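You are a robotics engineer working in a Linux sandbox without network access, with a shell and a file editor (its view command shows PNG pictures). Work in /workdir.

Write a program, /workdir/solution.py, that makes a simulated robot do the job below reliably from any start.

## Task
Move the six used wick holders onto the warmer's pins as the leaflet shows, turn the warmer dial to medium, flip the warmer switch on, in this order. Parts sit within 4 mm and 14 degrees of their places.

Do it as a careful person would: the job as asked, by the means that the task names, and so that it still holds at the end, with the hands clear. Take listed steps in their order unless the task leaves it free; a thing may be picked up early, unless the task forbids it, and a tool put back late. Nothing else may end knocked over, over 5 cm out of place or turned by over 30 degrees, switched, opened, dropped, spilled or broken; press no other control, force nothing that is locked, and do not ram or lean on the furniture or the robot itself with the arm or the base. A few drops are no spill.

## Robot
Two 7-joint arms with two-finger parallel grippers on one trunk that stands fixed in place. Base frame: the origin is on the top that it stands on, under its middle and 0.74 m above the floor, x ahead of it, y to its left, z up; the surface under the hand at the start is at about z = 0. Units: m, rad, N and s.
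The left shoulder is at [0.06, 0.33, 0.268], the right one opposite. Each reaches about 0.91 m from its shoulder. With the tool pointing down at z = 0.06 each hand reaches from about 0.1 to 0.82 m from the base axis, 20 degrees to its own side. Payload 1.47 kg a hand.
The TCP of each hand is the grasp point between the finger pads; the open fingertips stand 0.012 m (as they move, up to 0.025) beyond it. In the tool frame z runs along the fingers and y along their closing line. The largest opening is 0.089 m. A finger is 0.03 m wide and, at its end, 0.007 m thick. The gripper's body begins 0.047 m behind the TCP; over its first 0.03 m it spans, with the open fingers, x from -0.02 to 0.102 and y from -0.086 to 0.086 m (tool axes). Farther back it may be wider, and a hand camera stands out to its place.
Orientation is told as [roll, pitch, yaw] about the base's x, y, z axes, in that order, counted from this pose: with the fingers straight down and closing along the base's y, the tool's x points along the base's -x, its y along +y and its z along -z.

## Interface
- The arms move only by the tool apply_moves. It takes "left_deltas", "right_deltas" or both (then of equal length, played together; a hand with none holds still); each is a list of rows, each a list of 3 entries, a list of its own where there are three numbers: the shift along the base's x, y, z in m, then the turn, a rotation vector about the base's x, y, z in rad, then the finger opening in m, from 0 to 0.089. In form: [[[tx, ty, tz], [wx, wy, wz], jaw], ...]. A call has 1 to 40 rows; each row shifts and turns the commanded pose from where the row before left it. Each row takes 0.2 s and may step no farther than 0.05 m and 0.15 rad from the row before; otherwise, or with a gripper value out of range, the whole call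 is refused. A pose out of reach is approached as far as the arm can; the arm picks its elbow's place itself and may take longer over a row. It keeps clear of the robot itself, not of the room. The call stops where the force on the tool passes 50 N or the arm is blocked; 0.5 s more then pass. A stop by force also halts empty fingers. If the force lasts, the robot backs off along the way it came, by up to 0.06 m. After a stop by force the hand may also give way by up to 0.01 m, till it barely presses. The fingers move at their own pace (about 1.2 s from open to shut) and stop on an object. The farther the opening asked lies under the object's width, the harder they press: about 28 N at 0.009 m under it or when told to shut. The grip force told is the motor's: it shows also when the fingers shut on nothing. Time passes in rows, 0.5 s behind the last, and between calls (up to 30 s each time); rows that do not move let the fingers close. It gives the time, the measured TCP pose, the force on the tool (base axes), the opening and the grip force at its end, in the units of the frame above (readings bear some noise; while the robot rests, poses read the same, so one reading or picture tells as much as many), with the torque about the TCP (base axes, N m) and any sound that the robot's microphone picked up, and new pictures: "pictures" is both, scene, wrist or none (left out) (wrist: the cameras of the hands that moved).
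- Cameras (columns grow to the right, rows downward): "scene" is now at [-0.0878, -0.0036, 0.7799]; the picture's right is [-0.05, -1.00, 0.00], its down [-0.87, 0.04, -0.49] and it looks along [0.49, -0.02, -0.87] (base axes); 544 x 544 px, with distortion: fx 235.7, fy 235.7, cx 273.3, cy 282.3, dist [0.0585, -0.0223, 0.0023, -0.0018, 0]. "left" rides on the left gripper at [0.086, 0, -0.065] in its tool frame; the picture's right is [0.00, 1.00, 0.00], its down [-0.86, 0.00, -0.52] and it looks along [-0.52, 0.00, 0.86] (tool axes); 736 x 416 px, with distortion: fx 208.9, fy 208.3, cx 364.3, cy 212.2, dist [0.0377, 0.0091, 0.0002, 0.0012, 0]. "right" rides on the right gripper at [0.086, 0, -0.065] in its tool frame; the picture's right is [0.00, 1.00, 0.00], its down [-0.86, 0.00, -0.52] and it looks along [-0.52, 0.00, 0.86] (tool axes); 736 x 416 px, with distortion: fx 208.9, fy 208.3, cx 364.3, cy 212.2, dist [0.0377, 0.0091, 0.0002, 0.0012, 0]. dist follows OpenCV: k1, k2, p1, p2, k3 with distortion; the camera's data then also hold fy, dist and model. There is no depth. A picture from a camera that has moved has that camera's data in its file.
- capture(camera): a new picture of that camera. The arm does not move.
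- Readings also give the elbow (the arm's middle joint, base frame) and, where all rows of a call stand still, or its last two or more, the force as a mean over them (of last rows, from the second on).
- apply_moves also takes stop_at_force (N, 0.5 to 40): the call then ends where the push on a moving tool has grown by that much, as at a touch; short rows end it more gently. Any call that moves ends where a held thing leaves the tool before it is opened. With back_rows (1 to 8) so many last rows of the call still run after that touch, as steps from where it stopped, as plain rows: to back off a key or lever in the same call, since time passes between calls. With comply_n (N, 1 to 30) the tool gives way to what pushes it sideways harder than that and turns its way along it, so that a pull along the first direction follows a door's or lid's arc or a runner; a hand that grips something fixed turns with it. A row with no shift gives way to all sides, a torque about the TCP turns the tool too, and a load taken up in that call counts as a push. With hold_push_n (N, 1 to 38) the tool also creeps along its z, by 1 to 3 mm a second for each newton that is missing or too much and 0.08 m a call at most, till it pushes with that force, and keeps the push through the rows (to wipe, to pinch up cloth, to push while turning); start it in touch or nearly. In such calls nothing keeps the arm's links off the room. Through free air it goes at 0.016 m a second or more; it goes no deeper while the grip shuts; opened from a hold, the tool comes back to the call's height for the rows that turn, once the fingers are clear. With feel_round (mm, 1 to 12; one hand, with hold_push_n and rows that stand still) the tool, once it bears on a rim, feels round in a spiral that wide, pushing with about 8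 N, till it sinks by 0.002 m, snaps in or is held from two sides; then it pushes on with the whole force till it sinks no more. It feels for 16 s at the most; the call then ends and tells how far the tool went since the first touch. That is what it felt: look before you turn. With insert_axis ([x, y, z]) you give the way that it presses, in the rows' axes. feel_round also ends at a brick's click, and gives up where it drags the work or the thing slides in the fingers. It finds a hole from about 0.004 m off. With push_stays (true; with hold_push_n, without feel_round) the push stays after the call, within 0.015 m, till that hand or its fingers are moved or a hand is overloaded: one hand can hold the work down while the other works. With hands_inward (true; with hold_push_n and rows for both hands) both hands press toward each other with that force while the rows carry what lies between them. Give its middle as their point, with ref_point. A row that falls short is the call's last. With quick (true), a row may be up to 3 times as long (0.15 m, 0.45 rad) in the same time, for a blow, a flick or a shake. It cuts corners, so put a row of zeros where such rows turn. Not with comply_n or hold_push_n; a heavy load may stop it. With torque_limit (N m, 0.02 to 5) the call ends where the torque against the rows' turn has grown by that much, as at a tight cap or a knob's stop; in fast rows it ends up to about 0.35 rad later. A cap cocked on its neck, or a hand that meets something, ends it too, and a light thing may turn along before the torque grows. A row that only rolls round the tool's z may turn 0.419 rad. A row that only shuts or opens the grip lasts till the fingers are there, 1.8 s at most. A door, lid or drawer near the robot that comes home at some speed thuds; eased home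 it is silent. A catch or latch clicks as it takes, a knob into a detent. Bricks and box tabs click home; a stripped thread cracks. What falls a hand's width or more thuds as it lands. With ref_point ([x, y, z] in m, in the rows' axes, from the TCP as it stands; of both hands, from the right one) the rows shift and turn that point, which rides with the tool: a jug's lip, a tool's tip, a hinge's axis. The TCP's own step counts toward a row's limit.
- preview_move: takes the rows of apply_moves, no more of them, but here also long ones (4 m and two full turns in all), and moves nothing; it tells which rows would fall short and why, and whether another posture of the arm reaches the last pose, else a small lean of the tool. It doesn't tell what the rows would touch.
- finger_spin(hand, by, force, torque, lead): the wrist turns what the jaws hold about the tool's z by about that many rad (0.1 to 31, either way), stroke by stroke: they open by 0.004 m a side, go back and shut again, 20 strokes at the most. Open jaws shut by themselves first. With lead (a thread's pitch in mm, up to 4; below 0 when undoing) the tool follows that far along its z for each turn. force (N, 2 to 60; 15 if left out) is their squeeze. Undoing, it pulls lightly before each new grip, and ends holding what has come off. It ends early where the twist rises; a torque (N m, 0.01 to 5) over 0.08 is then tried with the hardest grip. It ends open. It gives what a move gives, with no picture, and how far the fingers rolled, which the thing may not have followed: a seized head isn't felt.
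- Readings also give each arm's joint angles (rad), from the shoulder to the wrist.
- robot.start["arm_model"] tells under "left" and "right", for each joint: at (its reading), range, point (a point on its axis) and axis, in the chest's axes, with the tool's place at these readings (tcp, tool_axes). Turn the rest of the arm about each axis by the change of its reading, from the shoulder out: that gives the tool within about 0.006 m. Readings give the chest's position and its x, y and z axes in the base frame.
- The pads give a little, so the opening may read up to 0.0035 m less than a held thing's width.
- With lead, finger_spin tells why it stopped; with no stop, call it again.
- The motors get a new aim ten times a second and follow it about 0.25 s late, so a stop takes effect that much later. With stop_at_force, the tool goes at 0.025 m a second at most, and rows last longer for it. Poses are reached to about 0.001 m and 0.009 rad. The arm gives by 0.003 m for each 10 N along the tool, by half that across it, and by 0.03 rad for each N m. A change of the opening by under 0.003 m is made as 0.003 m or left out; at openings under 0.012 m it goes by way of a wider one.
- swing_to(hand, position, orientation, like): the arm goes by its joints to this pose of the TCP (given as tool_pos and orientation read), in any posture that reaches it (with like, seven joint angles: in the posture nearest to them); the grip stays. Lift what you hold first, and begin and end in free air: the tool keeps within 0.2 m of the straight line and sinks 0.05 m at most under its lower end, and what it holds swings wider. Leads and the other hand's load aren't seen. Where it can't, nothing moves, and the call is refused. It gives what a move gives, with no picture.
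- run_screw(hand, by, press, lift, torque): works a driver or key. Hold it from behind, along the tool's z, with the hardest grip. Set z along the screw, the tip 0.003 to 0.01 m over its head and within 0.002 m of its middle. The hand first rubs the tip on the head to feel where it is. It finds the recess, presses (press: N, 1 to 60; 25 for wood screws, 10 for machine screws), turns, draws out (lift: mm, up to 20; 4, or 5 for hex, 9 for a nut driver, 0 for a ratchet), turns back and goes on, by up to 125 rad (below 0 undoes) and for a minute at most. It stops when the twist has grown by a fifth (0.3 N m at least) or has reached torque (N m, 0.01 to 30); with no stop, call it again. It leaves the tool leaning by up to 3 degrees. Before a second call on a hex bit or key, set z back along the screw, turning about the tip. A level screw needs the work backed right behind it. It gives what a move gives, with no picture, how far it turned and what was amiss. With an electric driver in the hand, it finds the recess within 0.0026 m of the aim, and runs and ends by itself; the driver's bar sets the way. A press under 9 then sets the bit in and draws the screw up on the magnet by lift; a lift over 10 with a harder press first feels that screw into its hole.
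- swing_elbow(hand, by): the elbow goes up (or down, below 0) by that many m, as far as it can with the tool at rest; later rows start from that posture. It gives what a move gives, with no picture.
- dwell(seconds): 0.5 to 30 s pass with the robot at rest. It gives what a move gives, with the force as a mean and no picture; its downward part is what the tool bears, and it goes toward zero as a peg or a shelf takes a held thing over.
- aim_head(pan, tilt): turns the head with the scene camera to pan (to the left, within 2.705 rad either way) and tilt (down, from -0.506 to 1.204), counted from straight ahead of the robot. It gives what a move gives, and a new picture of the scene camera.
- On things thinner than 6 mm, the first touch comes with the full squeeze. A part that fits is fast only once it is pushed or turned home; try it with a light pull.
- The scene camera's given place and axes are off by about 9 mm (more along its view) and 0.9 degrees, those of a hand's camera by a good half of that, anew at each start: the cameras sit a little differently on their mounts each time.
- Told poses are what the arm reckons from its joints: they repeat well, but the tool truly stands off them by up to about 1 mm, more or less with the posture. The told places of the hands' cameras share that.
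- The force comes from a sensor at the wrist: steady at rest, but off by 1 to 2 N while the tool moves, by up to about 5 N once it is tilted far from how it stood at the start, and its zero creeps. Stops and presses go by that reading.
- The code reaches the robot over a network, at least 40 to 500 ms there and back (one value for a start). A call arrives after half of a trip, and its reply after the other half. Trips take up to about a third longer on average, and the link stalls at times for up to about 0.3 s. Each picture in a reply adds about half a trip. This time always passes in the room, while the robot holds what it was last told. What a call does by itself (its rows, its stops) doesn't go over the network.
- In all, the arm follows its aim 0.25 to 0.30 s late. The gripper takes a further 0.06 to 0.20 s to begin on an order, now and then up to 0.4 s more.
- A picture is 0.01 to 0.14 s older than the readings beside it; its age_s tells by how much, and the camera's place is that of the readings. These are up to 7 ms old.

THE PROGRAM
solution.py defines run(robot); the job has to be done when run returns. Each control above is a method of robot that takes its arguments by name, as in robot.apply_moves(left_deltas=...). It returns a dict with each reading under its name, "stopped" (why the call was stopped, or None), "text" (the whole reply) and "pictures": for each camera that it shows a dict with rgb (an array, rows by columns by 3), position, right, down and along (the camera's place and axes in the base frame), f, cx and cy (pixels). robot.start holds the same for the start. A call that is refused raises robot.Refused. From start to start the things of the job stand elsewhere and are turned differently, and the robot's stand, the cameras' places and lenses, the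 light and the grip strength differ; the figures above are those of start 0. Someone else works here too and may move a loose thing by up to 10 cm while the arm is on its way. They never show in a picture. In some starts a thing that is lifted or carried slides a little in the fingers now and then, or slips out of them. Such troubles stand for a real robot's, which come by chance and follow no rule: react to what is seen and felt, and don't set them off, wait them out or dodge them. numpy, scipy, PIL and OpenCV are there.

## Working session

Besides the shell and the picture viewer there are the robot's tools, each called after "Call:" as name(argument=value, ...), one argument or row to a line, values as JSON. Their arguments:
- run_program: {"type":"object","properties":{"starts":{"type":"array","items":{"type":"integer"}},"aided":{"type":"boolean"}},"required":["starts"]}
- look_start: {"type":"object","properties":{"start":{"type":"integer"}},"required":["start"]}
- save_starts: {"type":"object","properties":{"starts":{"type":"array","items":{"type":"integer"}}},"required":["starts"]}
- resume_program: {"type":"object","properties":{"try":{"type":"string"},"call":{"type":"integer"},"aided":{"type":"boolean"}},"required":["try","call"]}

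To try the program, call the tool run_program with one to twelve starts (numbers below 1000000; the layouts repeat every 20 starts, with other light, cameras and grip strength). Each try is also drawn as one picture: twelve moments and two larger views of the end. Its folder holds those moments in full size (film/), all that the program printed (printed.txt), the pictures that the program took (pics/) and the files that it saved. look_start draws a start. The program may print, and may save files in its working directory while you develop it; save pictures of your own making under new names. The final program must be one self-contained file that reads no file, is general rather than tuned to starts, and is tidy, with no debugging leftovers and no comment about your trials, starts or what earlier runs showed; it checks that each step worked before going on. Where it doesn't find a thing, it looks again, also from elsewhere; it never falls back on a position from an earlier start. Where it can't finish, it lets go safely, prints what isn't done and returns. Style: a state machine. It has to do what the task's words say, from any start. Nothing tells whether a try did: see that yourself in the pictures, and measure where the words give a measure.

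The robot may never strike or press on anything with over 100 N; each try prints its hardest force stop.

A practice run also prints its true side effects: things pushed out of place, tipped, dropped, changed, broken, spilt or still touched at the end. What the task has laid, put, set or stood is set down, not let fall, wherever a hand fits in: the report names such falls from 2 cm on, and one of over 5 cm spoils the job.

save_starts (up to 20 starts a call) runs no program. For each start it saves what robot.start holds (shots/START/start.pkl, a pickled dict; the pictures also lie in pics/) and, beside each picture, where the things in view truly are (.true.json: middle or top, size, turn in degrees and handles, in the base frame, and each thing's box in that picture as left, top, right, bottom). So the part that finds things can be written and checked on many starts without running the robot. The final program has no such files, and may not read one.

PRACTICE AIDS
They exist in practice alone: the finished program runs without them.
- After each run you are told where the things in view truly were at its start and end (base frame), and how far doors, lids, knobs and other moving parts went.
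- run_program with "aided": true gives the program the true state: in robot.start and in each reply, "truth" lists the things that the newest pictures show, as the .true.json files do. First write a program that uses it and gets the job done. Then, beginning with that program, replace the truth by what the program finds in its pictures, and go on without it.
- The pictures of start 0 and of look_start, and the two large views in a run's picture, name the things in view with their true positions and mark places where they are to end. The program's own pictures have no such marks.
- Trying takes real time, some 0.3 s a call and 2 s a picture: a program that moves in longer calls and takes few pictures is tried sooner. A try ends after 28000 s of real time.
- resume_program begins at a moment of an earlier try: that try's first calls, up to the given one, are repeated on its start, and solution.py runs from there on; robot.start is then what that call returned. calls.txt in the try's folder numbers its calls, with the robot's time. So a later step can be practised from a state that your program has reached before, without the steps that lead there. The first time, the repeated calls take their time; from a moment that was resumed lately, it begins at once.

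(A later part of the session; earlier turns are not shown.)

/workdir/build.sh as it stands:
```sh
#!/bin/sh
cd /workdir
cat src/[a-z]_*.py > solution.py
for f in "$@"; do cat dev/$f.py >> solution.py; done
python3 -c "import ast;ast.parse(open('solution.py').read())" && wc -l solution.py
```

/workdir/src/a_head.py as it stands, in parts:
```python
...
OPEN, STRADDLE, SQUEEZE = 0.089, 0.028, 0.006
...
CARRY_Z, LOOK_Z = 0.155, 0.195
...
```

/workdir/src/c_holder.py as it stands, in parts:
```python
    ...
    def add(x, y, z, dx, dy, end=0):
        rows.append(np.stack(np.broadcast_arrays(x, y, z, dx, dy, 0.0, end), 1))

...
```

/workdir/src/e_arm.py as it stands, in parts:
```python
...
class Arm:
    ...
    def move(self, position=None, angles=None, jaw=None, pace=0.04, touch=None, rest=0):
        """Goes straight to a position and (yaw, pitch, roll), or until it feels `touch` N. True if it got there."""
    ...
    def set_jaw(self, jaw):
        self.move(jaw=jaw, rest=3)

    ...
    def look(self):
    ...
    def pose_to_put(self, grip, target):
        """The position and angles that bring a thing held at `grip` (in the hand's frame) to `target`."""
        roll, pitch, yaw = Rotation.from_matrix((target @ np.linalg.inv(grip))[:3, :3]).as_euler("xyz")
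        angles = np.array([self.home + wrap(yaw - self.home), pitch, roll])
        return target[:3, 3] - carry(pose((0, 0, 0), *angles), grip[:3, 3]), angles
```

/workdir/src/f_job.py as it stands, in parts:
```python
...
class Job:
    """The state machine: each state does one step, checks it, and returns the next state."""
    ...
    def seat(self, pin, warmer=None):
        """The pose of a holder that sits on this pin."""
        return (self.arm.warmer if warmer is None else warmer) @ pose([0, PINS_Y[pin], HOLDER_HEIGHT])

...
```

```bash
cd /workdir && sed -n 330,620p solution.py
```

```text
    x = np.linspace(-0.049, 0.049, 50)
    slope = (half_width(x + 1e-4) - half_width(x - 1e-4)) / 2e-4
    for side in (-1, 1):
        add(x, side * half_width(x), level(np.hypot(x, half_width(x))), 1.0, side * slope)
        arcs = [(r, -STEP_DROP * (i + 0.5)) for i, r in enumerate(STEP_RADII)] + [(HOLDER_HALF, level(HOLDER_HALF))]
        for radius, z in arcs:
            turn = np.linspace(-0.8, 0.8, 11) * half_width(radius) / radius
            add(side * radius * np.cos(turn), radius * np.sin(turn), z, -side * np.sin(turn), np.cos(turn),
                side * (radius < HOLDER_HALF))
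    turn = np.radians(np.linspace(45, 315, 16))
    for centre in HOLES_X:
        add(centre + HOLE_RADIUS * np.cos(turn), HOLE_RADIUS * np.sin(turn), 0.0, -np.sin(turn), np.cos(turn))
    rows = np.vstack(rows)
    return rows[:, :3], rows[:, 3:6] / np.linalg.norm(rows[:, 3:6], axis=1, keepdims=True), rows[:, 6]


EDGE_POINTS, EDGE_WAYS, EDGE_ENDS = holder_edges()


def edge_match(view, poses, softness):
    """For each of a set of similar poses, how well the picture shows a holder's edges there (up to about 1)."""
    to_camera = np.linalg.inv(view.camera) @ poses
    eye = np.linalg.inv(to_camera[0])[:3, 3]
    facing = (EDGE_ENDS == 0) | (EDGE_ENDS * eye[0] * eye[2] > 0)
    uv = view.pixels(carry(to_camera, EDGE_POINTS[facing]))
    way = view.pixels(carry(to_camera, (EDGE_POINTS + 0.001 * EDGE_WAYS)[facing])) - uv
    du, dv = way[..., 0], way[..., 1]
    seen = sample(blur(view.edges, softness), uv)
    return np.mean((seen[..., 0] * (du * du - dv * dv) + seen[..., 1] * 2 * du * dv) / (du * du + dv * dv + 1e-9), 1)


def fit_holder(views, guess, doubt):
    """The holder pose near guess that best explains the views, and its score.

    doubt is how far off the guess may well be, as [shift, rotation vector] in the holder's axes."""
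    rng = np.random.default_rng(0)
    mean, cov = np.zeros(6), np.eye(6)
    for count, softness in ((1200, 1.5), (500, 1.2), (400, 1.0), (300, 0.8), (300, 0.6), (200, 0.5), (200, 0.5)):
        tries = np.vstack([mean, rng.multivariate_normal(mean, cov, count)])
        poses = guess @ nudge(tries * doubt)
        scores = np.mean([edge_match(view, poses, softness) for view in views], 0)
        best = tries[np.argsort(0.004 * (tries ** 2).sum(1) - scores)[:24]]
        mean, cov = best[:12].mean(0), 1.5 * np.cov(best.T) + 1e-4 * np.eye(6)
    return guess @ nudge(mean * doubt), float(scores.max())


def best_of(views, guesses, doubt, most=4):
    """Refines the likeliest few of many guesses, no two of them alike. Returns the best pose and its score."""
    scores = np.mean([edge_match(view, guesses, 1.3) for view in views], 0)
    marks = carry(guesses, [[-HOLDER_HALF, 0, 0], [HOLDER_HALF, 0, 0]])
    fits = []
    for _ in range(most):
        pick = scores.argmax()
        fits.append(fit_holder(views, guesses[pick], doubt))
        scores[np.linalg.norm(marks - marks[pick], axis=2).max(1) < 0.004] = -1
    return max(fits, key=lambda fit: fit[1])


def fit_held(view):
    """The pose and score of a pinched holder. Its waist keeps it centred, but it can slide down and tip."""
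    slides = [[x, 0, z, 0, tip, 0] for x in (-0.0015, 0, 0.0015) for z in np.arange(-0.016, 0.0091, 0.0006)
              for tip in np.arange(-0.5, 0.51, 0.025)]
    return best_of([view], view.hand @ PINCH @ nudge(slides), [0.001, 0.0005, 0.0012, 0.02, 0.02, 0.015])


def is_upright(views, holder):
    overturned = holder @ pose([0, 0, -STEP_DROP], roll=np.pi)
    return fit_holder(views, holder, SLIGHT_DOUBT)[1] > fit_holder(views, overturned, WIDE_DOUBT)[1]


def spot_holders(views, z, x_range, y_range, most):
    """Rough poses of the likeliest level holders with their tops at height z, the best first."""
    res, reach = 0.0015, 40
    xs, ys = (np.arange(low - reach * res, high + reach * res, res) for low, high in (x_range, y_range))
    outline = EDGE_ENDS == 0
    layers = np.round(-EDGE_POINTS[outline, 2] / (2 * STEP_DROP)).astype(int)
    fields = []
    for layer in range(layers.max() + 1):
        frame = pose([0, 0, z - 2 * STEP_DROP * layer])
        shown = [cv2.erode(view.from_above(view.clear, frame, xs, ys), np.ones((5, 5)))[..., None] for view in views]
        total = sum(edge_field(view.from_above(view.rgb, frame, xs, ys)) * part for view, part in zip(views, shown))
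        fields.append(blur(total / np.maximum(sum(shown), 1), 0.8))
    yaws = np.radians(np.arange(-90, 90, 4))
    scores = np.zeros((len(yaws), len(xs) - 2 * reach, len(ys) - 2 * reach), np.float32)
    for score, yaw in zip(scores, yaws):
        cells = np.round(carry(pose(yaw=yaw), EDGE_POINTS[outline])[:, :2] / res).astype(int) + reach
        dx, dy, _ = carry(pose(yaw=yaw), EDGE_WAYS[outline]).T
        for (i, j), layer, weights in zip(cells, layers, np.c_[dy * dy - dx * dx, 2 * dx * dy].astype(np.float32) / len(cells)):
            part = fields[layer][i:i + score.shape[0], j:j + score.shape[1]]
            score += part[..., 0] * weights[0] + part[..., 1] * weights[1]
    best, found = scores.max(0), []
    for _ in range(most):
        i, j = np.unravel_index(best.argmax(), best.shape)
        found.append(pose([xs[i + reach], ys[j + reach], z], yaws[scores[:, i, j].argmax()]))
        cv2.circle(best, (int(j), int(i)), int(0.025 / res), -1.0, -1)
    return found


def find_holders(views, levels, x_range, y_range, most):
    """The poses of the holders whose tops lie at about one of these heights, the surest first."""
    fits = []
    for guess in (guess for z in levels for guess in spot_holders(views, z, x_range, y_range, most)):
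        whole = [view for view in views if sample(view.clear, view.project(EDGE_POINTS, guess)[None]).mean() > 0.9]
        fits.append(fit_holder(whole or views, guess, WIDE_DOUBT))
    found = []
    for holder, score in sorted(fits, key=lambda fit: -fit[1]):
        if score > SURE_FROM_AFAR and all(apart(holder, other) > 0.015 for other in found):
            found.append(holder)
    return found


# ---------------------------------------------------------------- seeing the controls

def read_dial(view, warmer):
    """The angle of the dial's white pointer in the warmer's frame, or None where it doesn't show."""
    grey = np.log(view.rgb.mean(2) + 8)
    angles = np.radians(np.arange(-180, 180, 1.0))
    turns = nudge(np.outer(angles, [0, 0, 0, 0, 0, 1]))

    def line(across):
        points = [[r, across, 0] for r in np.arange(0.002, 0.0131, 0.0005)]
        return sample(grey, view.project(DIAL + carry(turns, points), warmer))

    contrast = np.array([(line(offset) - np.maximum(line(offset - 0.003), line(offset + 0.003))).mean(1)
                         for offset in np.arange(-0.002, 0.00201, 0.00025)])
    if contrast.max() < 0.25:
        return None
    pointer = np.angle(np.maximum(contrast - 0.7 * contrast.max(), 0).sum(0) @ np.exp(1j * angles))
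    return wrap(pointer - DIAL_MED / 2) + DIAL_MED / 2


def lamp_is_lit(view, warmer):
    """Unlit, the pilot lamp is a dark spot on the panel; lit, it is a bright one."""
    axis = np.arange(-0.009, 0.0091, 0.0005)
    patch = blur(view.from_above(view.rgb, warmer @ pose(LAMP), axis, axis), 3.0) + 1
    patch /= np.median(patch, axis=(0, 1))
    middle = patch[12:-12, 12:-12]
    return bool(middle[..., 0].min() > 0.8 and np.abs(middle - 1).max() > 0.06)


# ---------------------------------------------------------------- the arms

class Arm:
    """An arm and its camera. Yaws are unwrapped along the wrist's range; at `home` the camera is on the far side."""

    def __init__(self, robot, name):
        self.robot, self.name = robot, name
        self.side = 1 if name == "left" else -1
        self.home = self.side * np.pi
        self.jaw = OPEN
        self.told_mount = self.mount = None
        self.warmer = None
        self.read(robot.start)

    def read(self, reply):
        self.reply = reply
        self.position = np.array(reply[self.name + "_tool_pos"], float)
        self.gap = reply[self.name + "_finger_gap"]
        self.force = np.array(reply[self.name + "_wrist_force"], float)
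        roll, pitch, yaw = reply[self.name + "_orientation"]
        bearing = np.arctan2(self.position[1] - self.side * SHOULDER[1], self.position[0] - SHOULDER[0])
        wound = bearing + self.home + self.side * reply[self.name + "_joint angles"][6]
        self.angles = np.array([wound + wrap(yaw - wound), pitch, roll])

    @property
    def hand(self):
        return pose(self.position, *self.angles)

    @property
    def lowest(self):
        """The height of the fingertips' lowest corner."""
        return carry(self.hand, [[x, 0, -FINGERTIP] for x in (-FINGER_HALF, FINGER_HALF)])[:, 2].min()

    def move(self, position=None, angles=None, jaw=None, pace=0.04, touch=None, rest=0):
        """Goes straight to a position and (yaw, pitch, roll), or until it feels `touch` N. True if it got there."""
        position = self.position if position is None else np.asarray(position, float)
        angles = self.angles if angles is None else np.r_[angles, 0, 0][:3]
        self.jaw = self.jaw if jaw is None else jaw
        count = int(max(np.linalg.norm(position - self.position) / pace, np.abs(angles - self.angles).sum() / 0.14)) + 1
        turns = Rotation.from_euler("xyz", np.linspace(self.angles, angles, count + 1)[:, ::-1])
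        shift = ((position - self.position) / count).tolist()
        rows = [[shift, turn.tolist(), self.jaw] for turn in (turns[1:] * turns[:-1].inv()).as_rotvec()]
        rows += [[[0, 0, 0], [0, 0, 0], self.jaw]] * rest
        options = {"stop_at_force": touch} if touch else {}
        for first in range(0, len(rows), 40):
            self.read(self.robot.apply_moves(**{self.name + "_deltas": rows[first:first + 40]}, **options))
            if self.reply["stopped"]:
                return False
        return np.linalg.norm(position - self.position) < 0.003 and np.abs(angles - self.angles).max() < 0.03

    def shift(self, by, **how):
        return self.move(self.position + by, **how)

    def set_jaw(self, jaw):
        self.move(jaw=jaw, rest=3)

    def rise(self, height, pace=0.02):
        return self.position[2] > height - 0.002 or self.move([*self.position[:2], height], pace=pace)

    def travel(self, position, angles, jaw=None):
        """Like move, but it first rises clear of the jars and pins."""
        self.rise(CARRY_Z)
        return self.move(position, angles, jaw) or self.move(position, angles)

    def look(self):
        self.read(self.robot.apply_moves(**{self.name + "_deltas": [[[0, 0, 0], [0, 0, 0], self.jaw]] * 2}, pictures="wrist"))
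        picture = self.reply["pictures"][self.name]
        if self.told_mount is None:
            camera = pose(picture["position"])
            camera[:3, :3] = Rotation.from_matrix(np.c_[picture["right"], picture["down"], picture["along"]]).as_matrix()
            self.told_mount = self.mount = np.linalg.inv(self.hand) @ camera
        return View(picture, self.hand, self.mount)

    def look_from(self, position, angles, jaw=None):
        self.travel(position, angles, jaw)
        return self.look()

    def at_warmer(self, point):
        return carry(self.warmer, point)

    def pose_to_put(self, grip, target):
        """The position and angles that bring a thing held at `grip` (in the hand's frame) to `target`."""
        roll, pitch, yaw = Rotation.from_matrix((target @ np.linalg.inv(grip))[:3, :3]).as_euler("xyz")
        angles = np.array([self.home + wrap(yaw - self.home), pitch, roll])
        return target[:3, 3] - carry(pose((0, 0, 0), *angles), grip[:3, 3]), angles


# ---------------------------------------------------------------- the job

class GiveUp(Exception):
    pass


class Job:
    """The state machine: each state does one step, checks it, and returns the next state."""

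    def __init__(self, robot):
        self.robot = robot
        self.left, self.right = Arm(robot, "left"), Arm(robot, "right")
        self.arm = None                # the arm at work
        self.rough_warmer = None
        self.pin = None                # the pin being served, counted from the left
        self.loose = []                # holders found and not yet picked up
        self.holder = None             # where the holder in work was last seen lying
        self.lost_at = None            # where a holder last got away
        self.dead_ends = []            # where picking one up came to nothing
        self.grip = None               # the held holder's pose in the hand
        self.aim = None                # where the held holder is to sit
        self.seated = [False] * len(PINS_Y)
        self.given_up = set()
        self.dial_set = self.switched_on = False
        self.tries = Counter()

    def run(self):
        state = self.spread_hands
        while state:
            try:
                state = state()
            except (GiveUp, self.robot.Refused) as trouble:
                print("Giving up:", trouble)
                state = None if state in (self.give_up, self.withdraw) else self.give_up
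        self.report()

    def attempt(self, what, most):
        """Counts an attempt at something and returns how many went before it."""
        self.tries[what] += 1
        if self.tries[what] > most:
            raise GiveUp(f"could not {what}")
        return self.tries[what] - 1

    def park(self, arm):
        outward = 0 if self.rough_warmer is None else max(0, arm.side * self.rough_warmer[1, 3])
        arm.rise(0.24, pace=0.04)
        arm.travel([0.30, arm.side * (0.42 + outward), 0.32], arm.home, OPEN)

    def take_over(self, arm):
        if self.arm is not arm:
            self.park(self.right if arm is self.left else self.left)
            self.arm, self.loose, self.lost_at = arm, [], None

    def seat(self, pin, warmer=None):
        """The pose of a holder that sits on this pin."""
        return (self.arm.warmer if warmer is None else warmer) @ pose([0, PINS_Y[pin], HOLDER_HEIGHT])

    # ---- choosing the next step

    def spread_hands(self):
        for arm in (self.left, self.right):
            arm.travel([0.40, arm.side * 0.25, 0.32], arm.home, OPEN)
        return self.choose_step
```

```bash
cd /workdir && sed -n 620,890p solution.py
```

```text
        return self.choose_step

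    def choose_step(self):
        for arm in (self.right, self.left):
            if arm.warmer is None:
                self.take_over(arm)
                return self.find_warmer if self.rough_warmer is None else self.measure_warmer
        self.pin = next((pin for pin, done in enumerate(self.seated) if not done and pin not in self.given_up), None)
        if self.pin is None:
            return self.inspect if all(self.seated) else self.withdraw
        self.take_over(self.left if PINS_Y[self.pin] > 0 else self.right)
        return self.approach if self.loose else self.survey

    # ---- the warmer

    def find_warmer(self):
        arm = self.arm
        x, y, z = OVERVIEWS[self.attempt(f"find the warmer with the {arm.name} hand", len(OVERVIEWS))]
        warmer, score = spot_warmer(arm.look_from([x, arm.side * y, z], arm.home, OPEN))
        if score < 0.4:
            return self.find_warmer
        self.rough_warmer = warmer
        return self.measure_warmer

    def measure_warmer(self):
        """Views the plate's dots from several sides, which gives the camera's mount and the warmer's pose."""
        arm, warmer, matches, miss = self.arm, self.rough_warmer, [], np.inf
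        mirror = np.array([arm.side, 1, arm.side])
        arm.travel(carry(warmer, [-0.04, 0, 0.17]), arm.home, OPEN)
        for (x, y, z), angles in DOT_VIEWS:
            view = arm.look_from(carry(warmer, [x, arm.side * y, z]), mirror * angles)
            match = match_dots(view, warmer)
            if match:
                matches.append((view, *match[1:]))
                arm.mount, warmer, miss = calibrate(matches, arm.told_mount, match[0])
        arm.rise(0.25, pace=0.04)
        if len(matches) < 3 or miss > 0.45:
            arm.mount = arm.told_mount
            return self.find_warmer
        arm.warmer = self.rough_warmer = warmer
        return self.choose_step

    # ---- finding a holder

    def worth_trying(self, holder):
        """False for a holder that sits on its pin, and where two attempts have already come to nothing."""
        on_pin = any(done and apart(holder, self.seat(pin)) < 0.006 for pin, done in enumerate(self.seated))
        return not on_pin and sum(apart(holder, other) < 0.01 for other in self.dead_ends) < 2

    def survey(self):
        """Looks for holders on the jars at this arm's side; the one nearest to the warmer is taken first."""
        arm, middle = self.arm, self.arm.warmer[1, 3]
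        views = [arm.look_from([x, middle + arm.side * 0.30, 0.27], arm.home, OPEN) for x in (0.40, 0.25)]
        found = find_holders(views, [ON_JAR_Z], (0.05, 0.6), sorted(middle + arm.side * np.array([0.14, 0.6])), 5)
        self.loose = sorted(filter(self.worth_trying, found), key=lambda holder: abs(holder[1, 3] - middle))
        return self.approach if self.loose else self.search

    def search(self):
        """Looks for a stray holder on the jars, the warmer and the table, first of all where one got away."""
        arm = self.arm
        places = [pose([x, arm.warmer[1, 3] + arm.side * y, 0]) for x, y in SEARCH_PLACES]
        for place in places if self.lost_at is None else [self.lost_at] + places:
            x, y = place[:2, 3]
            views = [arm.look_from([x - 0.03, y + aside, 0.23], arm.home, OPEN) for aside in (-0.03, 0.03)]
            found = find_holders(views, STRAY_LEVELS, (x - 0.13, x + 0.1), (y - 0.15, y + 0.15), 3 + sum(self.seated))
            self.loose = sorted(filter(self.worth_trying, found), key=lambda holder: apart(holder, place))[:1]
            if self.loose:
                return self.approach
        raise GiveUp(f"could not find a holder for pin {self.pin + 1}")

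    # ---- picking it up

    def approach(self):
        """Comes down over the next holder in two stages and measures it at each."""
        arm = self.arm
        self.attempt(f"pick up a holder for pin {self.pin + 1}", 10)
        self.holder = self.loose.pop(0)
        position, angles = arm.pose_to_put(PINCH, levelled(self.holder))
        above = arm.look_from([*position[:2], LOOK_Z], angles, STRADDLE)
        holder, score = fit_holder([above], self.holder, WIDE_DOUBT)
        if score < SURE:
            return self.look_again
        position, angles = arm.pose_to_put(PINCH, levelled(holder))
        if not arm.move(position + [0, 0, 0.04], angles, pace=0.005, touch=4):
            return self.look_again
        close = arm.look()
        self.holder, _ = fit_holder([above, close], holder, 2 * np.array(SLIGHT_DOUBT))
        if fit_holder([close], self.holder, SLIGHT_DOUBT)[1] < SURE:
            return self.look_again
        if not is_upright([close], self.holder):
            print("A holder lies upside down at", self.holder[:3, 3].round(2))
            return self.look_again
        return self.pinch

    def look_again(self):
        self.dead_ends.append(self.holder)
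        self.loose = []
        return self.survey

    def pinch(self):
        """Straddles the holder's waist, shuts the fingers on it and lifts it straight off its wick."""
        arm = self.arm
        if not arm.move(*arm.pose_to_put(PINCH, levelled(self.holder)), pace=0.003, touch=4):
            arm.shift([0, 0, 0.001])
        view = arm.look()
        holder, score = fit_holder([view], self.holder, SLIGHT_DOUBT)
        x, y, z = carry(np.linalg.inv(view.hand), holder[:3, 3])
        if score < SURE or np.hypot(x, y) > 0.005 or z < 0.0025 - FINGERTIP:
            return self.look_again
        self.grip = pose([x, 0, z], np.pi)
        arm.set_jaw(SQUEEZE)
        if self.holding():
            arm.rise(CARRY_Z, pace=0.012)
        return self.carry_over if self.holding() else self.recover

    def holding(self):
        return self.arm.jaw == SQUEEZE and 0.011 < self.arm.gap < 0.024

    def recover(self):
        """A holder has slipped out or does not sit on its pin: gets clear and looks for it."""
        self.lost_at, self.loose = self.arm.hand, []
        self.arm.set_jaw(STRADDLE)
        return self.search

    # ---- putting it on its pin

    def measure_grip(self):
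        """Takes a picture and updates the holder's pose in the hand from it. Returns the picture."""
        view = self.arm.look()
        holder, score = fit_held(view)
        if score > SURE:
            self.grip = np.linalg.inv(view.hand) @ holder
        return view

    def hold_over(self, target, height, **how):
        return self.arm.move(*self.arm.pose_to_put(self.grip, pose([0, 0, height]) @ target), **how)

    def carry_over(self):
        arm = self.arm
        self.attempt(f"reach pin {self.pin + 1}", 6)
        position, angles = arm.pose_to_put(self.grip, self.seat(self.pin))
        arrived = arm.move([*position[:2], CARRY_Z], angles[0], pace=0.03)
        if not self.holding():
            return self.recover
        if not arrived:
            return self.carry_over
        self.measure_grip()
        self.hold_over(self.seat(self.pin), PIN_HEIGHT + 0.012, pace=0.01)
        return self.line_up if self.holding() else self.recover

    def line_up(self):
        """Brings the middle hole over the pin, as one picture shows both. Later attempts aim a little around it."""
        before = self.attempt(f"thread a holder on pin {self.pin + 1}", len(AIM_OFFSETS))
        self.hold_over(self.seat(self.pin), PIN_HEIGHT, pace=0.005, touch=3)
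        view = self.measure_grip()
        if not self.holding():
            return self.recover
        self.aim = self.seat(self.pin, recheck_warmer(view, self.arm.warmer)) @ pose([*AIM_OFFSETS[before], 0])
        self.hold_over(self.aim, PIN_HEIGHT, pace=0.005, touch=3)
        return self.thread

    def thread(self):
        """Lowers the holder onto the plate, giving way to the pin where it pushes sideways."""
        arm, unloaded = self.arm, self.arm.force
        for _ in range(4):
            self.hold_over(self.aim, -0.002, pace=0.002, touch=3)
            if not self.holding():
                return self.recover
            to_go = (arm.hand @ self.grip)[2, 3] - self.aim[2, 3]
            room = arm.lowest - (self.aim[2, 3] - HOLDER_HEIGHT)
            if to_go < 0.011 and min(to_go, room) < 0.0025:
                return self.release
            push = (arm.force - unloaded)[:2]
            if np.linalg.norm(push) < 0.7:
                break
            give = 0.001 * push / np.linalg.norm(push)
            self.aim[:2, 3] += give
            arm.shift([*give, 0])
        self.hold_over(self.aim, PIN_HEIGHT + 0.003, pace=0.005)
        return self.line_up

    def release(self):
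        arm = self.arm
        arm.set_jaw(STRADDLE)
        arm.rise(CARRY_Z, pace=0.012)
        self.seated[self.pin] = self.is_seated(self.pin, arm.look()) or self.is_seated(self.pin, self.view_pin(self.pin))
        return self.choose_step if self.seated[self.pin] else self.recover

    def view_pin(self, pin):
        return self.arm.look_from(self.seat(pin)[:3, 3] + [-0.04, 0, 0.085], self.arm.home, OPEN)

    def is_seated(self, pin, view):
        seat = self.seat(pin, recheck_warmer(view, self.arm.warmer))
        holder, score = fit_holder([view], seat, [0.0015, 0.0015, 0.001, 0.02, 0.02, 0.08])
        off = step_between(seat, holder)
        return score > SURE and np.linalg.norm(off[:3]) < 0.0035 and np.linalg.norm(off[3:]) < np.radians(11)

    def inspect(self):
        """Makes sure that all six holders still sit on their pins before the controls are touched."""
        self.attempt("keep the holders on their pins", 4)
        self.take_over(self.right)
        view = self.arm.look_from(self.arm.at_warmer([-0.04, 0, 0.12]), self.arm.home, OPEN)
        self.seated = [self.is_seated(pin, view) or self.is_seated(pin, self.view_pin(pin)) for pin in range(len(PINS_Y))]
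        return self.turn_dial if all(self.seated) else self.choose_step

    # ---- the controls

    def view_panel(self, aside=0.0):
        return self.arm.look_from(self.arm.at_warmer(DIAL + [0, -0.04 + aside, 0.08]), self.arm.home, OPEN)

    def turn_dial(self):
        """Reads the pointer and turns the dial by what it lacks of MED, until it reads MED."""
        arm = self.arm
        before = self.attempt("turn the dial to medium", 5)
        pointer = read_dial(self.view_panel(0.01 * before), arm.warmer)
        if pointer is None:
            return self.turn_dial
        turn = DIAL_MED - pointer
        self.dial_set = abs(turn) < np.radians(4)
        if self.dial_set:
            return self.flip_switch
        around, yaw = arm.at_warmer(DIAL + [0, 0, 0.013]), arm.home / 2 - turn / 2
        if arm.travel([*around[:2], CARRY_Z], yaw, 2 * DIAL_RADIUS + 0.014) and arm.move(around, pace=0.005, touch=5):
            arm.set_jaw(2 * DIAL_RADIUS - 0.01)
            if abs(arm.gap - 2 * DIAL_RADIUS) < 0.005:
                arm.move(around, yaw + turn, rest=2)
            arm.set_jaw(2 * DIAL_RADIUS + 0.014)
        return self.turn_dial

    def flip_switch(self):
        """Presses the ON side of the rocker with the shut fingers, until the pilot lamp is lit."""
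        arm = self.arm
        before = self.attempt("switch the warmer on", 4)
        spot = arm.at_warmer(SWITCH + [0, -0.009, FINGERTIP])
        arm.travel([*spot[:2], CARRY_Z], arm.home + heading(arm.warmer), 0.0)
        arm.set_jaw(0.0)
        if arm.move(spot + [0, 0, 0.012], pace=0.02):
            arm.move(spot - [0, 0, 0.005], pace=0.001, touch=8 + 3 * before)
        self.switched_on = any(lamp_is_lit(self.view_panel(aside), arm.warmer) for aside in (0, -0.04))
        return self.withdraw if self.switched_on else self.flip_switch

    # ---- the end

    def give_up(self):
        """Sets a held holder down where it came from. The other pins are still served, but not the controls."""
        if self.pin is None:
            return self.withdraw
        if self.holding():
            position, angles = self.arm.pose_to_put(self.grip, levelled(self.holder))
            self.arm.travel([*position[:2], CARRY_Z], angles)
            self.arm.move(position, angles, pace=0.003, touch=3)
            self.arm.set_jaw(STRADDLE)
        self.given_up.add(self.pin)
        self.loose = []
        return self.choose_step

    def withdraw(self):
        if self.arm:
            self.park(self.arm)

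    def report(self):
        missing = [f"holder on pin {pin + 1} from the left" for pin, done in enumerate(self.seated) if not done]
        missing += ["dial at medium"] * (not self.dial_set) + ["switch on"] * (not self.switched_on)
        print("Not done: " + ", ".join(missing) if missing else "Done: six holders on the pins, dial at medium, warmer on.")


def run(robot):
    Job(robot).run()
```

```bash
cd /workdir && ./build.sh logsuffix && wc -l solution.py && cat dev/logsuffix.py && cat dev/dropone.py
```

```text
932 solution.py
932 solution.py


# ==== development logging (not part of the final program)
import pickle, sys, traceback
LOG = []
_look, _move, _fit = Arm.look, Arm.move, fit_holder
STATE = [None]
def _logged_look(self):
    v = _look(self)
    pic = dict(self.reply["pictures"][self.name]); pic["png"] = cv2.imencode(".png", pic.pop("rgb"))[1]
    LOG.append(dict(tag=STATE[0], hand=self.name, pic=pic, pos=self.position, ori=self.angles[::-1].copy(), gap=self.gap, mount=self.mount, warmer=self.warmer, truth=self.reply.get("truth"), clock=self.reply["clock"]))
    return v
TRACE = []
def _logged_move(self, position=None, angles=None, *a, **k):
    ok = _move(self, position, angles, *a, **k)
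    TRACE.append("  move %s %s %s %s -> %s %s gap %.4f F %s %s t=%.1f" % (self.name, None if position is None else np.round(position, 4), None if angles is None else np.round(angles, 2), k, self.position, self.angles.round(2), self.gap, self.force, self.reply["stopped"], self.reply["clock"]))
    heard = [l for l in self.reply["text"].split("\n") if "heard" in l]
    if heard: TRACE.append("  " + str(heard))
    if (not ok and not k.get("touch")) or (heard and STATE[0] != "flip_switch"): print("!!", STATE[0], TRACE[-1 - bool(heard)], heard)
    return ok
def _logged_fit(views, guess, spread, *a, **k):
    T, s = _fit(views, guess, spread, *a, **k)
    TRACE.append("  fit n=%d pic %d %s yaw %.1f step %s score %.2f" % (len(views), len(LOG) - 1, T[:3, 3].round(4), np.degrees(heading(T)), (step_between(guess, T) * 1000).round(1), s))
    return T, s
Arm.look, Arm.move, fit_holder = _logged_look, _logged_move, _logged_fit
SEQ = []
def _wrap_state(name):
    f = getattr(Job, name)
    def g(self):
        STATE[0] = name; TRACE.append(name + " pin %s" % self.pin); SEQ.append(name)
        r = f(self)
        if name == "line_up":
            d = step_between(PINCH, self.grip); TRACE.append("  grip %s" % (d * 1000).round(1))
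            if abs(d[2]) > 0.004 or abs(d[4]) > 0.1 or abs(d[0]) > 0.002: print("slid", self.pin, (d * 1000).round(0).astype(int))
        return r
    setattr(Job, name, g)
for _n in STATES if "STATES" in globals() else "spread_hands find_warmer measure_warmer survey search look_again give_up approach pinch carry_over line_up thread release recover inspect turn_dial flip_switch".split():
    if hasattr(Job, _n): _wrap_state(_n)
_run = run
def run(robot):
    try: _run(robot)
    finally:
        usual = dict(spread_hands=1, find_warmer=1, measure_warmer=2, survey=2, inspect=1, turn_dial=2, flip_switch=1, recover=0, search=0, look_again=0, give_up=0); print("unusual:", {k: n for k, n in Counter(SEQ).items() if n != usual.get(k, 6)}, "touches", sum("touch': 3" in l and "0.002" in l.split("->")[0].split("{")[-1] for l in TRACE))
        open("trace.txt", "w").write("\n".join(TRACE))
        pickle.dump(LOG, open("log.pkl", "wb"))


# ==== practice only: let one holder of each side go somewhere on its way
_carry = Job.carry_over
DROPPED = set()
def _drop_carry(self):
    arm = self.arm
    rng = np.random.default_rng(int(abs(self.robot.start["pictures"]["left"]["f"]) * 1e3) + arm.side)
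    if arm.name in DROPPED or self.pin % 3 != rng.integers(3):
        return _carry(self)
    DROPPED.add(arm.name)
    position, angles = arm.pose_to_put(self.grip, self.seat(self.pin))
    f = rng.choice([0.0, 0.08, 0.2, 0.4, 0.6, 0.8, 0.9, 1.0])
    p = arm.position + f * (np.r_[position[:2], CARRY_Z] - arm.position)
    arm.move(p, [arm.angles[0] + f * (angles[0] - arm.angles[0]), rng.choice([0, 0.15])])
    arm.set_jaw(0.024); arm.set_jaw(SQUEEZE); arm.move(angles=arm.angles[0]); arm.look()
    hs = [t for t in arm.reply["truth"] if t["name"] == "used wick holder"]
    print("drop pin", self.pin, "f", f, "at", p[:2].round(3), "->", [(t["centre"], t["yaw"], t["tilt"]) for t in hs if np.linalg.norm(np.array(t["centre"][:2]) - p[:2]) < 0.12 and not (t["tilt"] < 1 and abs(t["yaw"]) < 2)])
    return self.recover
Job.carry_over = _drop_carry
```

Call:
run_program(
  starts=[421,19,109],
)

```text
start 421: the program ran to its end; ended at 361 s after 169 calls; force stops 0; side effects: none; picture: runs/022_start421/film.png
truly, at the start (base frame, m): used wick holder middle [0.262, 0.193, 0.088], turned -41.0 degrees; used wick holder middle [0.387, 0.227, 0.088], turned 15.0 degrees; used wick holder middle [0.335, 0.369, 0.088], turned -36.0 degrees; used wick holder middle [0.209, -0.245, 0.088], turned -13.0 degrees; used wick holder middle [0.354, -0.197, 0.088], turned 23.0 degrees; used wick holder middle [0.342, -0.39, 0.088], turned 56.0 degrees; warmer dial middle [0.247, 0.0, 0.066], turned to 0.0 degrees (shut 0.0, open 210.0); warmer switch middle [0.247, -0.085, 0.058], turned to -0.0 degrees (shut 0.0, open 24.0); cured candle middle [0.387, 0.227, 0.053], turned -82.0 degrees; cured candle middle [0.262, 0.193, 0.053], turned -119.0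 degrees; cured candle middle [0.354, -0.197, 0.053], turned -62.0 degrees; cured candle middle [0.335, 0.369, 0.053], turned -102.0 degrees; leaflet middle [0.626, 0.004, 0.133], turned -88.0 degrees; cured candle middle [0.209, -0.245, 0.053], turned -117.0 degrees
truly, at the end (base frame, m): used wick holder middle [0.355, 0.105, 0.082], turned 0.0 degrees; used wick holder middle [0.355, 0.062, 0.082], turned -1.0 degrees; used wick holder middle [0.355, 0.021, 0.082], turned 0.0 degrees; used wick holder middle [0.356, -0.063, 0.082], turned -1.0 degrees; used wick holder middle [0.355, -0.021, 0.082], turned 0.0 degrees; used wick holder middle [0.355, -0.105, 0.082], turned 1.0 degrees; warmer dial middle [0.247, 0.0, 0.066], turned to 140.4 degrees (shut 0.0, open 210.0); warmer switch middle [0.247, -0.085, 0.058], turned to 24.0 degrees (shut 0.0, open 24.0); cured candle middle [0.342, -0.39, 0.053], turned -56.0 degrees; cured candle middle [0.335, 0.369, 0.053], turned -102.0 degrees; cured candle middle [0.209, -0.245, 0.053], turned -117.0 degrees; cured candle middle [0.387, 0.227, 0.053], turned -82.0 degrees; cured candle middle [0.262, 0.193, 0.053], turned -119.0 degrees; cured candle middle [0.354, -0.197, 0.053], turned -62.0 degrees
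truly, parts that move: warmer dial turns from 0 (shut) to 210 (open) degrees: 0 at the start, 0 to 140.4 on the way, 140.4 at the end; warmer switch turns from 0 (shut) to 24 (open) degrees: -0 at the start, -0 to 24 on the way, 24 at the end
Done: six holders on the pins, dial at medium, warmer on.
unusual: {} touches 6

start 19: the program ran to its end; ended at 361 s after 169 calls; force stops 0; side effects: none; picture: runs/022_start19/film.png
truly, at the start (base frame, m): used wick holder middle [0.223, 0.093, 0.088], turned 17.0 degrees; used wick holder middle [0.406, 0.108, 0.088], turned 25.0 degrees; used wick holder middle [0.238, 0.249, 0.088], turned -43.0 degrees; used wick holder middle [0.28, -0.331, 0.088], turned 26.0 degrees; used wick holder middle [0.43, -0.301, 0.088], turned 6.0 degrees; used wick holder middle [0.268, -0.444, 0.088], turned 28.0 degrees; warmer dial middle [0.247, -0.1, 0.066], turned to 0.0 degrees (shut 0.0, open 210.0); warmer switch middle [0.247, -0.185, 0.058], turned to -0.0 degrees (shut 0.0, open 24.0); cured candle middle [0.43, -0.301, 0.053], turned -79.0 degrees; cured candle middle [0.28, -0.331, 0.053], turned -78.0 degrees; cured candle middle [0.406, 0.108, 0.053], turned -72.0 degrees; cured candle middle [0.268, -0.444, 0.053], turned -84.0 degrees; cured candle middle [0.223, 0.093, 0.053], turned -61.0 degrees; cured candle middle [0.238, 0.249, 0.053], turned -109.0 degrees; leaflet middle [0.649, -0.109, 0.133], turned -93.0 degrees
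truly, at the end (base frame, m): used wick holder middle [0.355, 0.004, 0.082], turned 0.0 degrees; used wick holder middle [0.355, -0.038, 0.082], turned 0.0 degrees; used wick holder middle [0.355, -0.08, 0.082], turned 0.0 degrees; used wick holder middle [0.354, -0.163, 0.082], turned 0.0 degrees; used wick holder middle [0.355, -0.121, 0.082], turned 0.0 degrees; used wick holder middle [0.355, -0.205, 0.082], turned 0.0 degrees; warmer dial middle [0.247, -0.1, 0.066], turned to 139.5 degrees (shut 0.0, open 210.0); warmer switch middle [0.247, -0.185, 0.058], turned to 24.0 degrees (shut 0.0, open 24.0); cured candle middle [0.268, -0.444, 0.053], turned -84.0 degrees; cured candle middle [0.238, 0.249, 0.053], turned -109.0 degrees; cured candle middle [0.28, -0.331, 0.053], turned -78.0 degrees; cured candle middle [0.43, -0.301, 0.053], turned -79.0 degrees; cured candle middle [0.406, 0.108, 0.053], turned -72.0 degrees; cured candle middle [0.223, 0.093, 0.053], turned -61.0 degrees
truly, parts that move: warmer dial turns from 0 (shut) to 210 (open) degrees: 0 at the start, 0 to 139.5 on the way, 139.5 at the end; warmer switch turns from 0 (shut) to 24 (open) degrees: -0 at the start, -0 to 24 on the way, 24 at the end
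slid 4 [ 0  0 -5  1 -3  2]
Done: six holders on the pins, dial at medium, warmer on.
unusual: {} touches 6

start 109: the program ran to its end; ended at 357 s after 169 calls; force stops 0; side effects: none; picture: runs/022_start109/film.png
truly, at the start (base frame, m): used wick holder middle [0.183, 0.194, 0.088], turned 25.0 degrees; used wick holder middle [0.346, 0.22, 0.088], turned 14.0 degrees; used wick holder middle [0.363, 0.374, 0.088], turned -2.0 degrees; used wick holder middle [0.234, -0.223, 0.088], turned 39.0 degrees; used wick holder middle [0.371, -0.219, 0.088], turned 18.0 degrees; used wick holder middle [0.205, -0.38, 0.088], turned 5.0 degrees; warmer dial middle [0.197, 0.0, 0.066], turned to 0.0 degrees (shut 0.0, open 210.0); warmer switch middle [0.197, -0.085, 0.058], turned to -0.0 degrees (shut 0.0, open 24.0); leaflet middle [0.586, 0.026, 0.133], turned -96.0 degrees; cured candle middle [0.371, -0.219, 0.053], turned -67.0 degrees; cured candle middle [0.346, 0.22, 0.053], turned -83.0 degrees; cured candle middle [0.183, 0.194, 0.053], turned -53.0 degrees; cured candle middle [0.363, 0.374, 0.053], turned -68.0 degrees
truly, at the end (base frame, m): used wick holder middle [0.305, 0.105, 0.082], turned 0.0 degrees; used wick holder middle [0.305, 0.063, 0.082], turned 0.0 degrees; used wick holder middle [0.306, 0.02, 0.082], turned 0.0 degrees; used wick holder middle [0.304, -0.062, 0.082], turned 0.0 degrees; used wick holder middle [0.306, -0.021, 0.082], turned 0.0 degrees; used wick holder middle [0.305, -0.105, 0.082], turned 0.0 degrees; warmer dial middle [0.197, 0.0, 0.066], turned to 139.6 degrees (shut 0.0, open 210.0); warmer switch middle [0.197, -0.085, 0.058], turned to 24.0 degrees (shut 0.0, open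 24.0); cured candle middle [0.363, 0.374, 0.053], turned -68.0 degrees; cured candle middle [0.205, -0.38, 0.053], turned -107.0 degrees; cured candle middle [0.346, 0.22, 0.053], turned -83.0 degrees; cured candle middle [0.234, -0.223, 0.053], turned -65.0 degrees; cured candle middle [0.371, -0.219, 0.053], turned -67.0 degrees; cured candle middle [0.183, 0.194, 0.053], turned -53.0 degrees
truly, parts that move: warmer dial turns from 0 (shut) to 210 (open) degrees: 0 at the start, 0 to 139.6 on the way, 139.6 at the end; warmer switch turns from 0 (shut) to 24 (open) degrees: -0 at the start, -0 to 24 on the way, 24 at the end
slid 4 [ 1  0 -5 -5 -9 -3]
Done: six holders on the pins, dial at medium, warmer on.
unusual: {} touches 6
```

```bash
cd /workdir && cat > dev/dropone.py <<'EOF'


# ==== practice only: let one holder of each side go near the end of its way
_carry = Job.carry_over
DROPPED = set()
def _drop_carry(self):
    arm = self.arm
    rng = np.random.default_rng(int(abs(sum(self.robot.start["left_tool_pos"]) + self.robot.start["pictures"]["scene"]["position"][0]) * 1e5) + arm.side)
    if arm.name in DROPPED or self.pin % 3 != rng.integers(3):
        return _carry(self)
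    DROPPED.add(arm.name)
    position, angles = arm.pose_to_put(self.grip, self.seat(self.pin))
    f = rng.choice([0.0, 0.85, 0.93, 1.0])
    p = arm.position + f * (np.r_[position[:2], CARRY_Z] - arm.position)
    arm.move(p, [arm.angles[0] + f * (angles[0] - arm.angles[0]), 0])
    arm.set_jaw(0.024); arm.set_jaw(SQUEEZE); arm.move(angles=arm.angles[0]); arm.look()
    hs = [t for t in arm.reply["truth"] if t["name"] == "used wick holder"]
    print("drop pin", self.pin, "f", f, "at", p[:2].round(3), "->", [(t["centre"], t["yaw"], t["tilt"]) for t in hs if np.linalg.norm(np.array(t["centre"][:2]) - p[:2]) < 0.12 and not (t["tilt"] < 1 and abs(t["yaw"]) < 2)])
    return self.recover
Job.carry_over = _drop_carry
EOF
./build.sh logsuffix dropone
```

```text
952 solution.py
```

Call:
run_program(
  starts=[306,307,308,309],
  aided=true,
)

```text
start 306: the program ran to its end; ended at 471 s after 245 calls; force stops 0; side effects: none; picture: runs/023_start306/film.png
truly, at the start (base frame, m): used wick holder middle [0.257, 0.113, 0.088], turned -13.0 degrees; used wick holder middle [0.452, 0.061, 0.088], turned -5.0 degrees; used wick holder middle [0.453, 0.191, 0.088], turned -46.0 degrees; used wick holder middle [0.245, -0.409, 0.088], turned 20.0 degrees; used wick holder middle [0.446, -0.343, 0.088], turned 0.0 degrees; used wick holder middle [0.237, -0.538, 0.088], turned 46.0 degrees; warmer dial middle [0.247, -0.15, 0.066], turned to 0.0 degrees (shut 0.0, open 210.0); warmer switch middle [0.247, -0.235, 0.058], turned to -0.0 degrees (shut 0.0, open 24.0); cured candle middle [0.452, 0.061, 0.053], turned -102.0 degrees; cured candle middle [0.257, 0.113, 0.053], turned -91.0 degrees; cured candle middle [0.453, 0.191, 0.053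], turned -112.0 degrees; cured candle middle [0.446, -0.343, 0.053], turned -85.0 degrees; cured candle middle [0.245, -0.409, 0.053], turned -84.0 degrees; leaflet middle [0.625, -0.151, 0.133], turned -90.0 degrees; cured candle middle [0.237, -0.538, 0.053], turned -66.0 degrees
truly, at the end (base frame, m): used wick holder middle [0.354, -0.087, 0.082], turned 0.0 degrees; used wick holder middle [0.355, -0.044, 0.082], turned 0.0 degrees; used wick holder middle [0.355, -0.128, 0.082], turned 0.0 degrees; used wick holder middle [0.351, -0.225, 0.082], turned 2.0 degrees; used wick holder middle [0.355, -0.171, 0.082], turned 0.0 degrees; used wick holder middle [0.355, -0.255, 0.084], turned -1.0 degrees; warmer dial middle [0.247, -0.15, 0.066], turned to 0.0 degrees (shut 0.0, open 210.0); warmer switch middle [0.247, -0.235, 0.058], turned to -0.0 degrees (shut 0.0, open 24.0); cured candle middle [0.237, -0.538, 0.053], turned -66.0 degrees; cured candle middle [0.245, -0.409, 0.053], turned -84.0 degrees; cured candle middle [0.446, -0.343, 0.053], turned -85.0 degrees; cured candle middle [0.453, 0.191, 0.053], turned -112.0 degrees; cured candle middle [0.257, 0.113, 0.053], turned -91.0 degrees
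truly, parts that move: warmer dial turns from 0 (shut) to 210 (open) degrees: 0 at the start, 0 to 0 on the way, 0 at the end; warmer switch turns from 0 (shut) to 24 (open) degrees: -0 at the start, -0 to -0 on the way, -0 at the end
drop pin 1 f 1.0 at [ 0.355 -0.087] -> [([0.354, -0.086, 0.082], -14.0, 0)]
slid 1 [ 0  0 -5  0 -2  2]
drop pin 4 f 0.93 at [ 0.348 -0.227] -> [([0.35, -0.227, 0.082], 2.0, 0)]
Giving up: could not thread a holder on pin 5
Not done: holder on pin 5 from the left, dial at medium, switch on
unusual: {'survey': 5, 'approach': 9, 'pinch': 9, 'line_up': 14, 'thread': 13, 'release': 5, 'recover': 2, 'search': 2, 'look_again': 1, 'give_up': 1} touches 14

start 307: the program ran to its end; ended at 419 s after 214 calls; force stops 0; side effects: none; picture: runs/023_start307/film.png
truly, at the start (base frame, m): used wick holder middle [0.226, 0.144, 0.088], turned -4.0 degrees; used wick holder middle [0.356, 0.143, 0.088], turned 4.0 degrees; used wick holder middle [0.432, 0.307, 0.088], turned -46.0 degrees; used wick holder middle [0.257, -0.241, 0.088], turned 31.0 degrees; used wick holder middle [0.401, -0.281, 0.088], turned -20.0 degrees; used wick holder middle [0.306, -0.42, 0.088], turned 37.0 degrees; warmer dial middle [0.247, -0.05, 0.066], turned to 0.0 degrees (shut 0.0, open 210.0); warmer switch middle [0.247, -0.135, 0.058], turned to -0.0 degrees (shut 0.0, open 24.0); cured candle middle [0.401, -0.281, 0.053], turned -105.0 degrees; cured candle middle [0.257, -0.241, 0.053], turned -73.0 degrees; cured candle middle [0.356, 0.143, 0.053], turned -93.0 degrees; cured candle middle [0.226, 0.144, 0.053], turned -82.0 degrees; cured candle middle [0.432, 0.307, 0.053], turned -112.0 degrees; leaflet middle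 [0.647, -0.035, 0.133], turned -89.0 degrees; cured candle middle [0.306, -0.42, 0.053], turned -75.0 degrees
truly, at the end (base frame, m): used wick holder middle [0.355, 0.013, 0.082], turned 0.0 degrees; used wick holder middle [0.356, 0.055, 0.082], turned 0.0 degrees; used wick holder middle [0.355, -0.028, 0.082], turned 1.0 degrees; used wick holder middle [0.355, -0.071, 0.082], turned 0.0 degrees; used wick holder middle [0.355, -0.113, 0.082], turned 0.0 degrees; used wick holder middle [0.355, -0.155, 0.082], turned 0.0 degrees; warmer dial middle [0.247, -0.05, 0.066], turned to 140.0 degrees (shut 0.0, open 210.0); warmer switch middle [0.247, -0.135, 0.058], turned to 24.0 degrees (shut 0.0, open 24.0); cured candle middle [0.306, -0.42, 0.053], turned -75.0 degrees; cured candle middle [0.432, 0.307, 0.053], turned -112.0 degrees; cured candle middle [0.401, -0.281, 0.053], turned -105.0 degrees; cured candle middle [0.257, -0.241, 0.053], turned -73.0 degrees; cured candle middle [0.356, 0.143, 0.053], turned -93.0 degrees; cured candle middle [0.226, 0.144, 0.053], turned -82.0 degrees
truly, parts that move: warmer dial turns from 0 (shut) to 210 (open) degrees: 0 at the start, 0 to 140 on the way, 140 at the end; warmer switch turns from 0 (shut) to 24 (open) degrees: -0 at the start, -0 to 24 on the way, 24 at the end
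drop pin 1 f 0.85 at [0.338 0.032] -> [([0.338, 0.041, 0.086], 6.0, 5)]
slid 1 [  0   0  -9  13 -96  -8]
drop pin 3 f 0.0 at [ 0.257 -0.242] -> [([0.258, -0.242, 0.088], 31.0, 0)]
Done: six holders on the pins, dial at medium, warmer on.
unusual: {'survey': 4, 'approach': 8, 'pinch': 8, 'recover': 2, 'search': 2} touches 6

start 308: the program ran to its end; ended at 420 s after 214 calls; force stops 0; side effects: none; picture: runs/023_start308/film.png
truly, at the start (base frame, m): used wick holder middle [0.254, 0.272, 0.088], turned 1.0 degrees; used wick holder middle [0.387, 0.199, 0.088], turned 27.0 degrees; used wick holder middle [0.4, 0.35, 0.088], turned 5.0 degrees; used wick holder middle [0.205, -0.226, 0.088], turned 26.0 degrees; used wick holder middle [0.433, -0.217, 0.088], turned 10.0 degrees; used wick holder middle [0.352, -0.363, 0.088], turned 44.0 degrees; warmer dial middle [0.247, 0.0, 0.066], turned to 0.0 degrees (shut 0.0, open 210.0); warmer switch middle [0.247, -0.085, 0.058], turned to -0.0 degrees (shut 0.0, open 24.0); cured candle middle [0.387, 0.199, 0.053], turned -70.0 degrees; cured candle middle [0.254, 0.272, 0.053], turned -77.0 degrees; cured candle middle [0.433, -0.217, 0.053], turned -75.0 degrees; cured candle middle [0.4, 0.35, 0.053], turned -61.0 degrees; leaflet middle [0.623, 0.034, 0.133], turned -86.0 degrees; cured candle middle [0.205, -0.226, 0.053], turned -78.0 degrees; cured candle middle [0.352, -0.363, 0.053], turned -68.0 degrees
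truly, at the end (base frame, m): used wick holder middle [0.355, 0.063, 0.082], turned 0.0 degrees; used wick holder middle [0.354, 0.105, 0.082], turned 1.0 degrees; used wick holder middle [0.355, 0.021, 0.082], turned 0.0 degrees; used wick holder middle [0.355, -0.063, 0.082], turned 0.0 degrees; used wick holder middle [0.355, -0.021, 0.082], turned -1.0 degrees; used wick holder middle [0.355, -0.106, 0.082], turned 0.0 degrees; warmer dial middle [0.247, 0.0, 0.066], turned to 139.9 degrees (shut 0.0, open 210.0); warmer switch middle [0.247, -0.085, 0.058], turned to 24.0 degrees (shut 0.0, open 24.0); cured candle middle [0.352, -0.363, 0.053], turned -68.0 degrees; cured candle middle [0.4, 0.35, 0.053], turned -61.0 degrees; cured candle middle [0.254, 0.272, 0.053], turned -77.0 degrees; cured candle middle [0.205, -0.226, 0.053], turned -78.0 degrees; cured candle middle [0.387, 0.199, 0.053], turned -70.0 degrees; cured candle middle [0.433, -0.217, 0.053], turned -75.0 degrees
truly, parts that move: warmer dial turns from 0 (shut) to 210 (open) degrees: 0 at the start, 0 to 139.9 on the way, 139.9 at the end; warmer switch turns from 0 (shut) to 24 (open) degrees: -0 at the start, -0 to 24 on the way, 24 at the end
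drop pin 0 f 1.0 at [0.356 0.105] -> [([0.352, 0.105, 0.097], 0.0, 13)]
slid 0 [   2    0    2   11 -233    0]
drop pin 3 f 1.0 at [ 0.356 -0.021] -> [([0.355, -0.021, 0.082], -8.0, 0)]
slid 3 [ -1   0  -5 -15 -19  15]
Done: six holders on the pins, dial at medium, warmer on.
unusual: {'survey': 4, 'approach': 8, 'pinch': 8, 'recover': 2, 'search': 2} touches 6

start 309: the program ran to its end; ended at 441 s after 210 calls; force stops 0; side effects: none; picture: runs/023_start309/film.png
truly, at the start (base frame, m): used wick holder middle [0.183, 0.194, 0.088], turned 25.0 degrees; used wick holder middle [0.346, 0.22, 0.088], turned 14.0 degrees; used wick holder middle [0.363, 0.374, 0.088], turned -2.0 degrees; used wick holder middle [0.234, -0.223, 0.088], turned 39.0 degrees; used wick holder middle [0.371, -0.219, 0.088], turned 18.0 degrees; used wick holder middle [0.205, -0.38, 0.088], turned 5.0 degrees; warmer dial middle [0.197, 0.0, 0.066], turned to 0.0 degrees (shut 0.0, open 210.0); warmer switch middle [0.197, -0.085, 0.058], turned to -0.0 degrees (shut 0.0, open 24.0); cured candle middle [0.346, 0.22, 0.053], turned -83.0 degrees; cured candle middle [0.363, 0.374, 0.053], turned -68.0 degrees; cured candle middle [0.183, 0.194, 0.053], turned -53.0 degrees; leaflet middle [0.586, 0.026, 0.133], turned -96.0 degrees; cured candle middle [0.371, -0.219, 0.053], turned -67.0 degrees; cured candle middle [0.234, -0.223, 0.053], turned -65.0 degrees
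truly, at the end (base frame, m): used wick holder middle [0.305, 0.104, 0.082], turned 0.0 degrees; used wick holder middle [0.305, 0.063, 0.082], turned 0.0 degrees; used wick holder middle [0.306, 0.021, 0.082], turned 0.0 degrees; used wick holder middle [0.305, -0.063, 0.082], turned 0.0 degrees; used wick holder middle [0.304, -0.021, 0.082], turned 0.0 degrees; used wick holder middle [0.305, -0.105, 0.082], turned -1.0 degrees; warmer dial middle [0.197, 0.0, 0.066], turned to 140.7 degrees (shut 0.0, open 210.0); warmer switch middle [0.197, -0.085, 0.058], turned to 24.0 degrees (shut 0.0, open 24.0); cured candle middle [0.363, 0.374, 0.053], turned -68.0 degrees; cured candle middle [0.205, -0.38, 0.053], turned -107.0 degrees; cured candle middle [0.346, 0.22, 0.053], turned -83.0 degrees; cured candle middle [0.234, -0.223, 0.053], turned -65.0 degrees; cured candle middle [0.371, -0.219, 0.053], turned -67.0 degrees; cured candle middle [0.183, 0.194, 0.053], turned -53.0 degrees
truly, parts that move: warmer dial turns from 0 (shut) to 210 (open) degrees: 0 at the start, 0 to 140.7 on the way, 140.7 at the end; warmer switch turns from 0 (shut) to 24 (open) degrees: -0 at the start, -0 to 24 on the way, 24 at the end
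slid 1 [  0   0  -5   6 -10  -1]
drop pin 2 f 0.0 at [0.363 0.374] -> []
drop pin 4 f 1.0 at [ 0.306 -0.062] -> []
slid 4 [ 0  0 -6 -2 -4  2]
Done: six holders on the pins, dial at medium, warmer on.
unusual: {'survey': 3, 'approach': 8, 'pinch': 8, 'recover': 2, 'search': 2} touches 6
```

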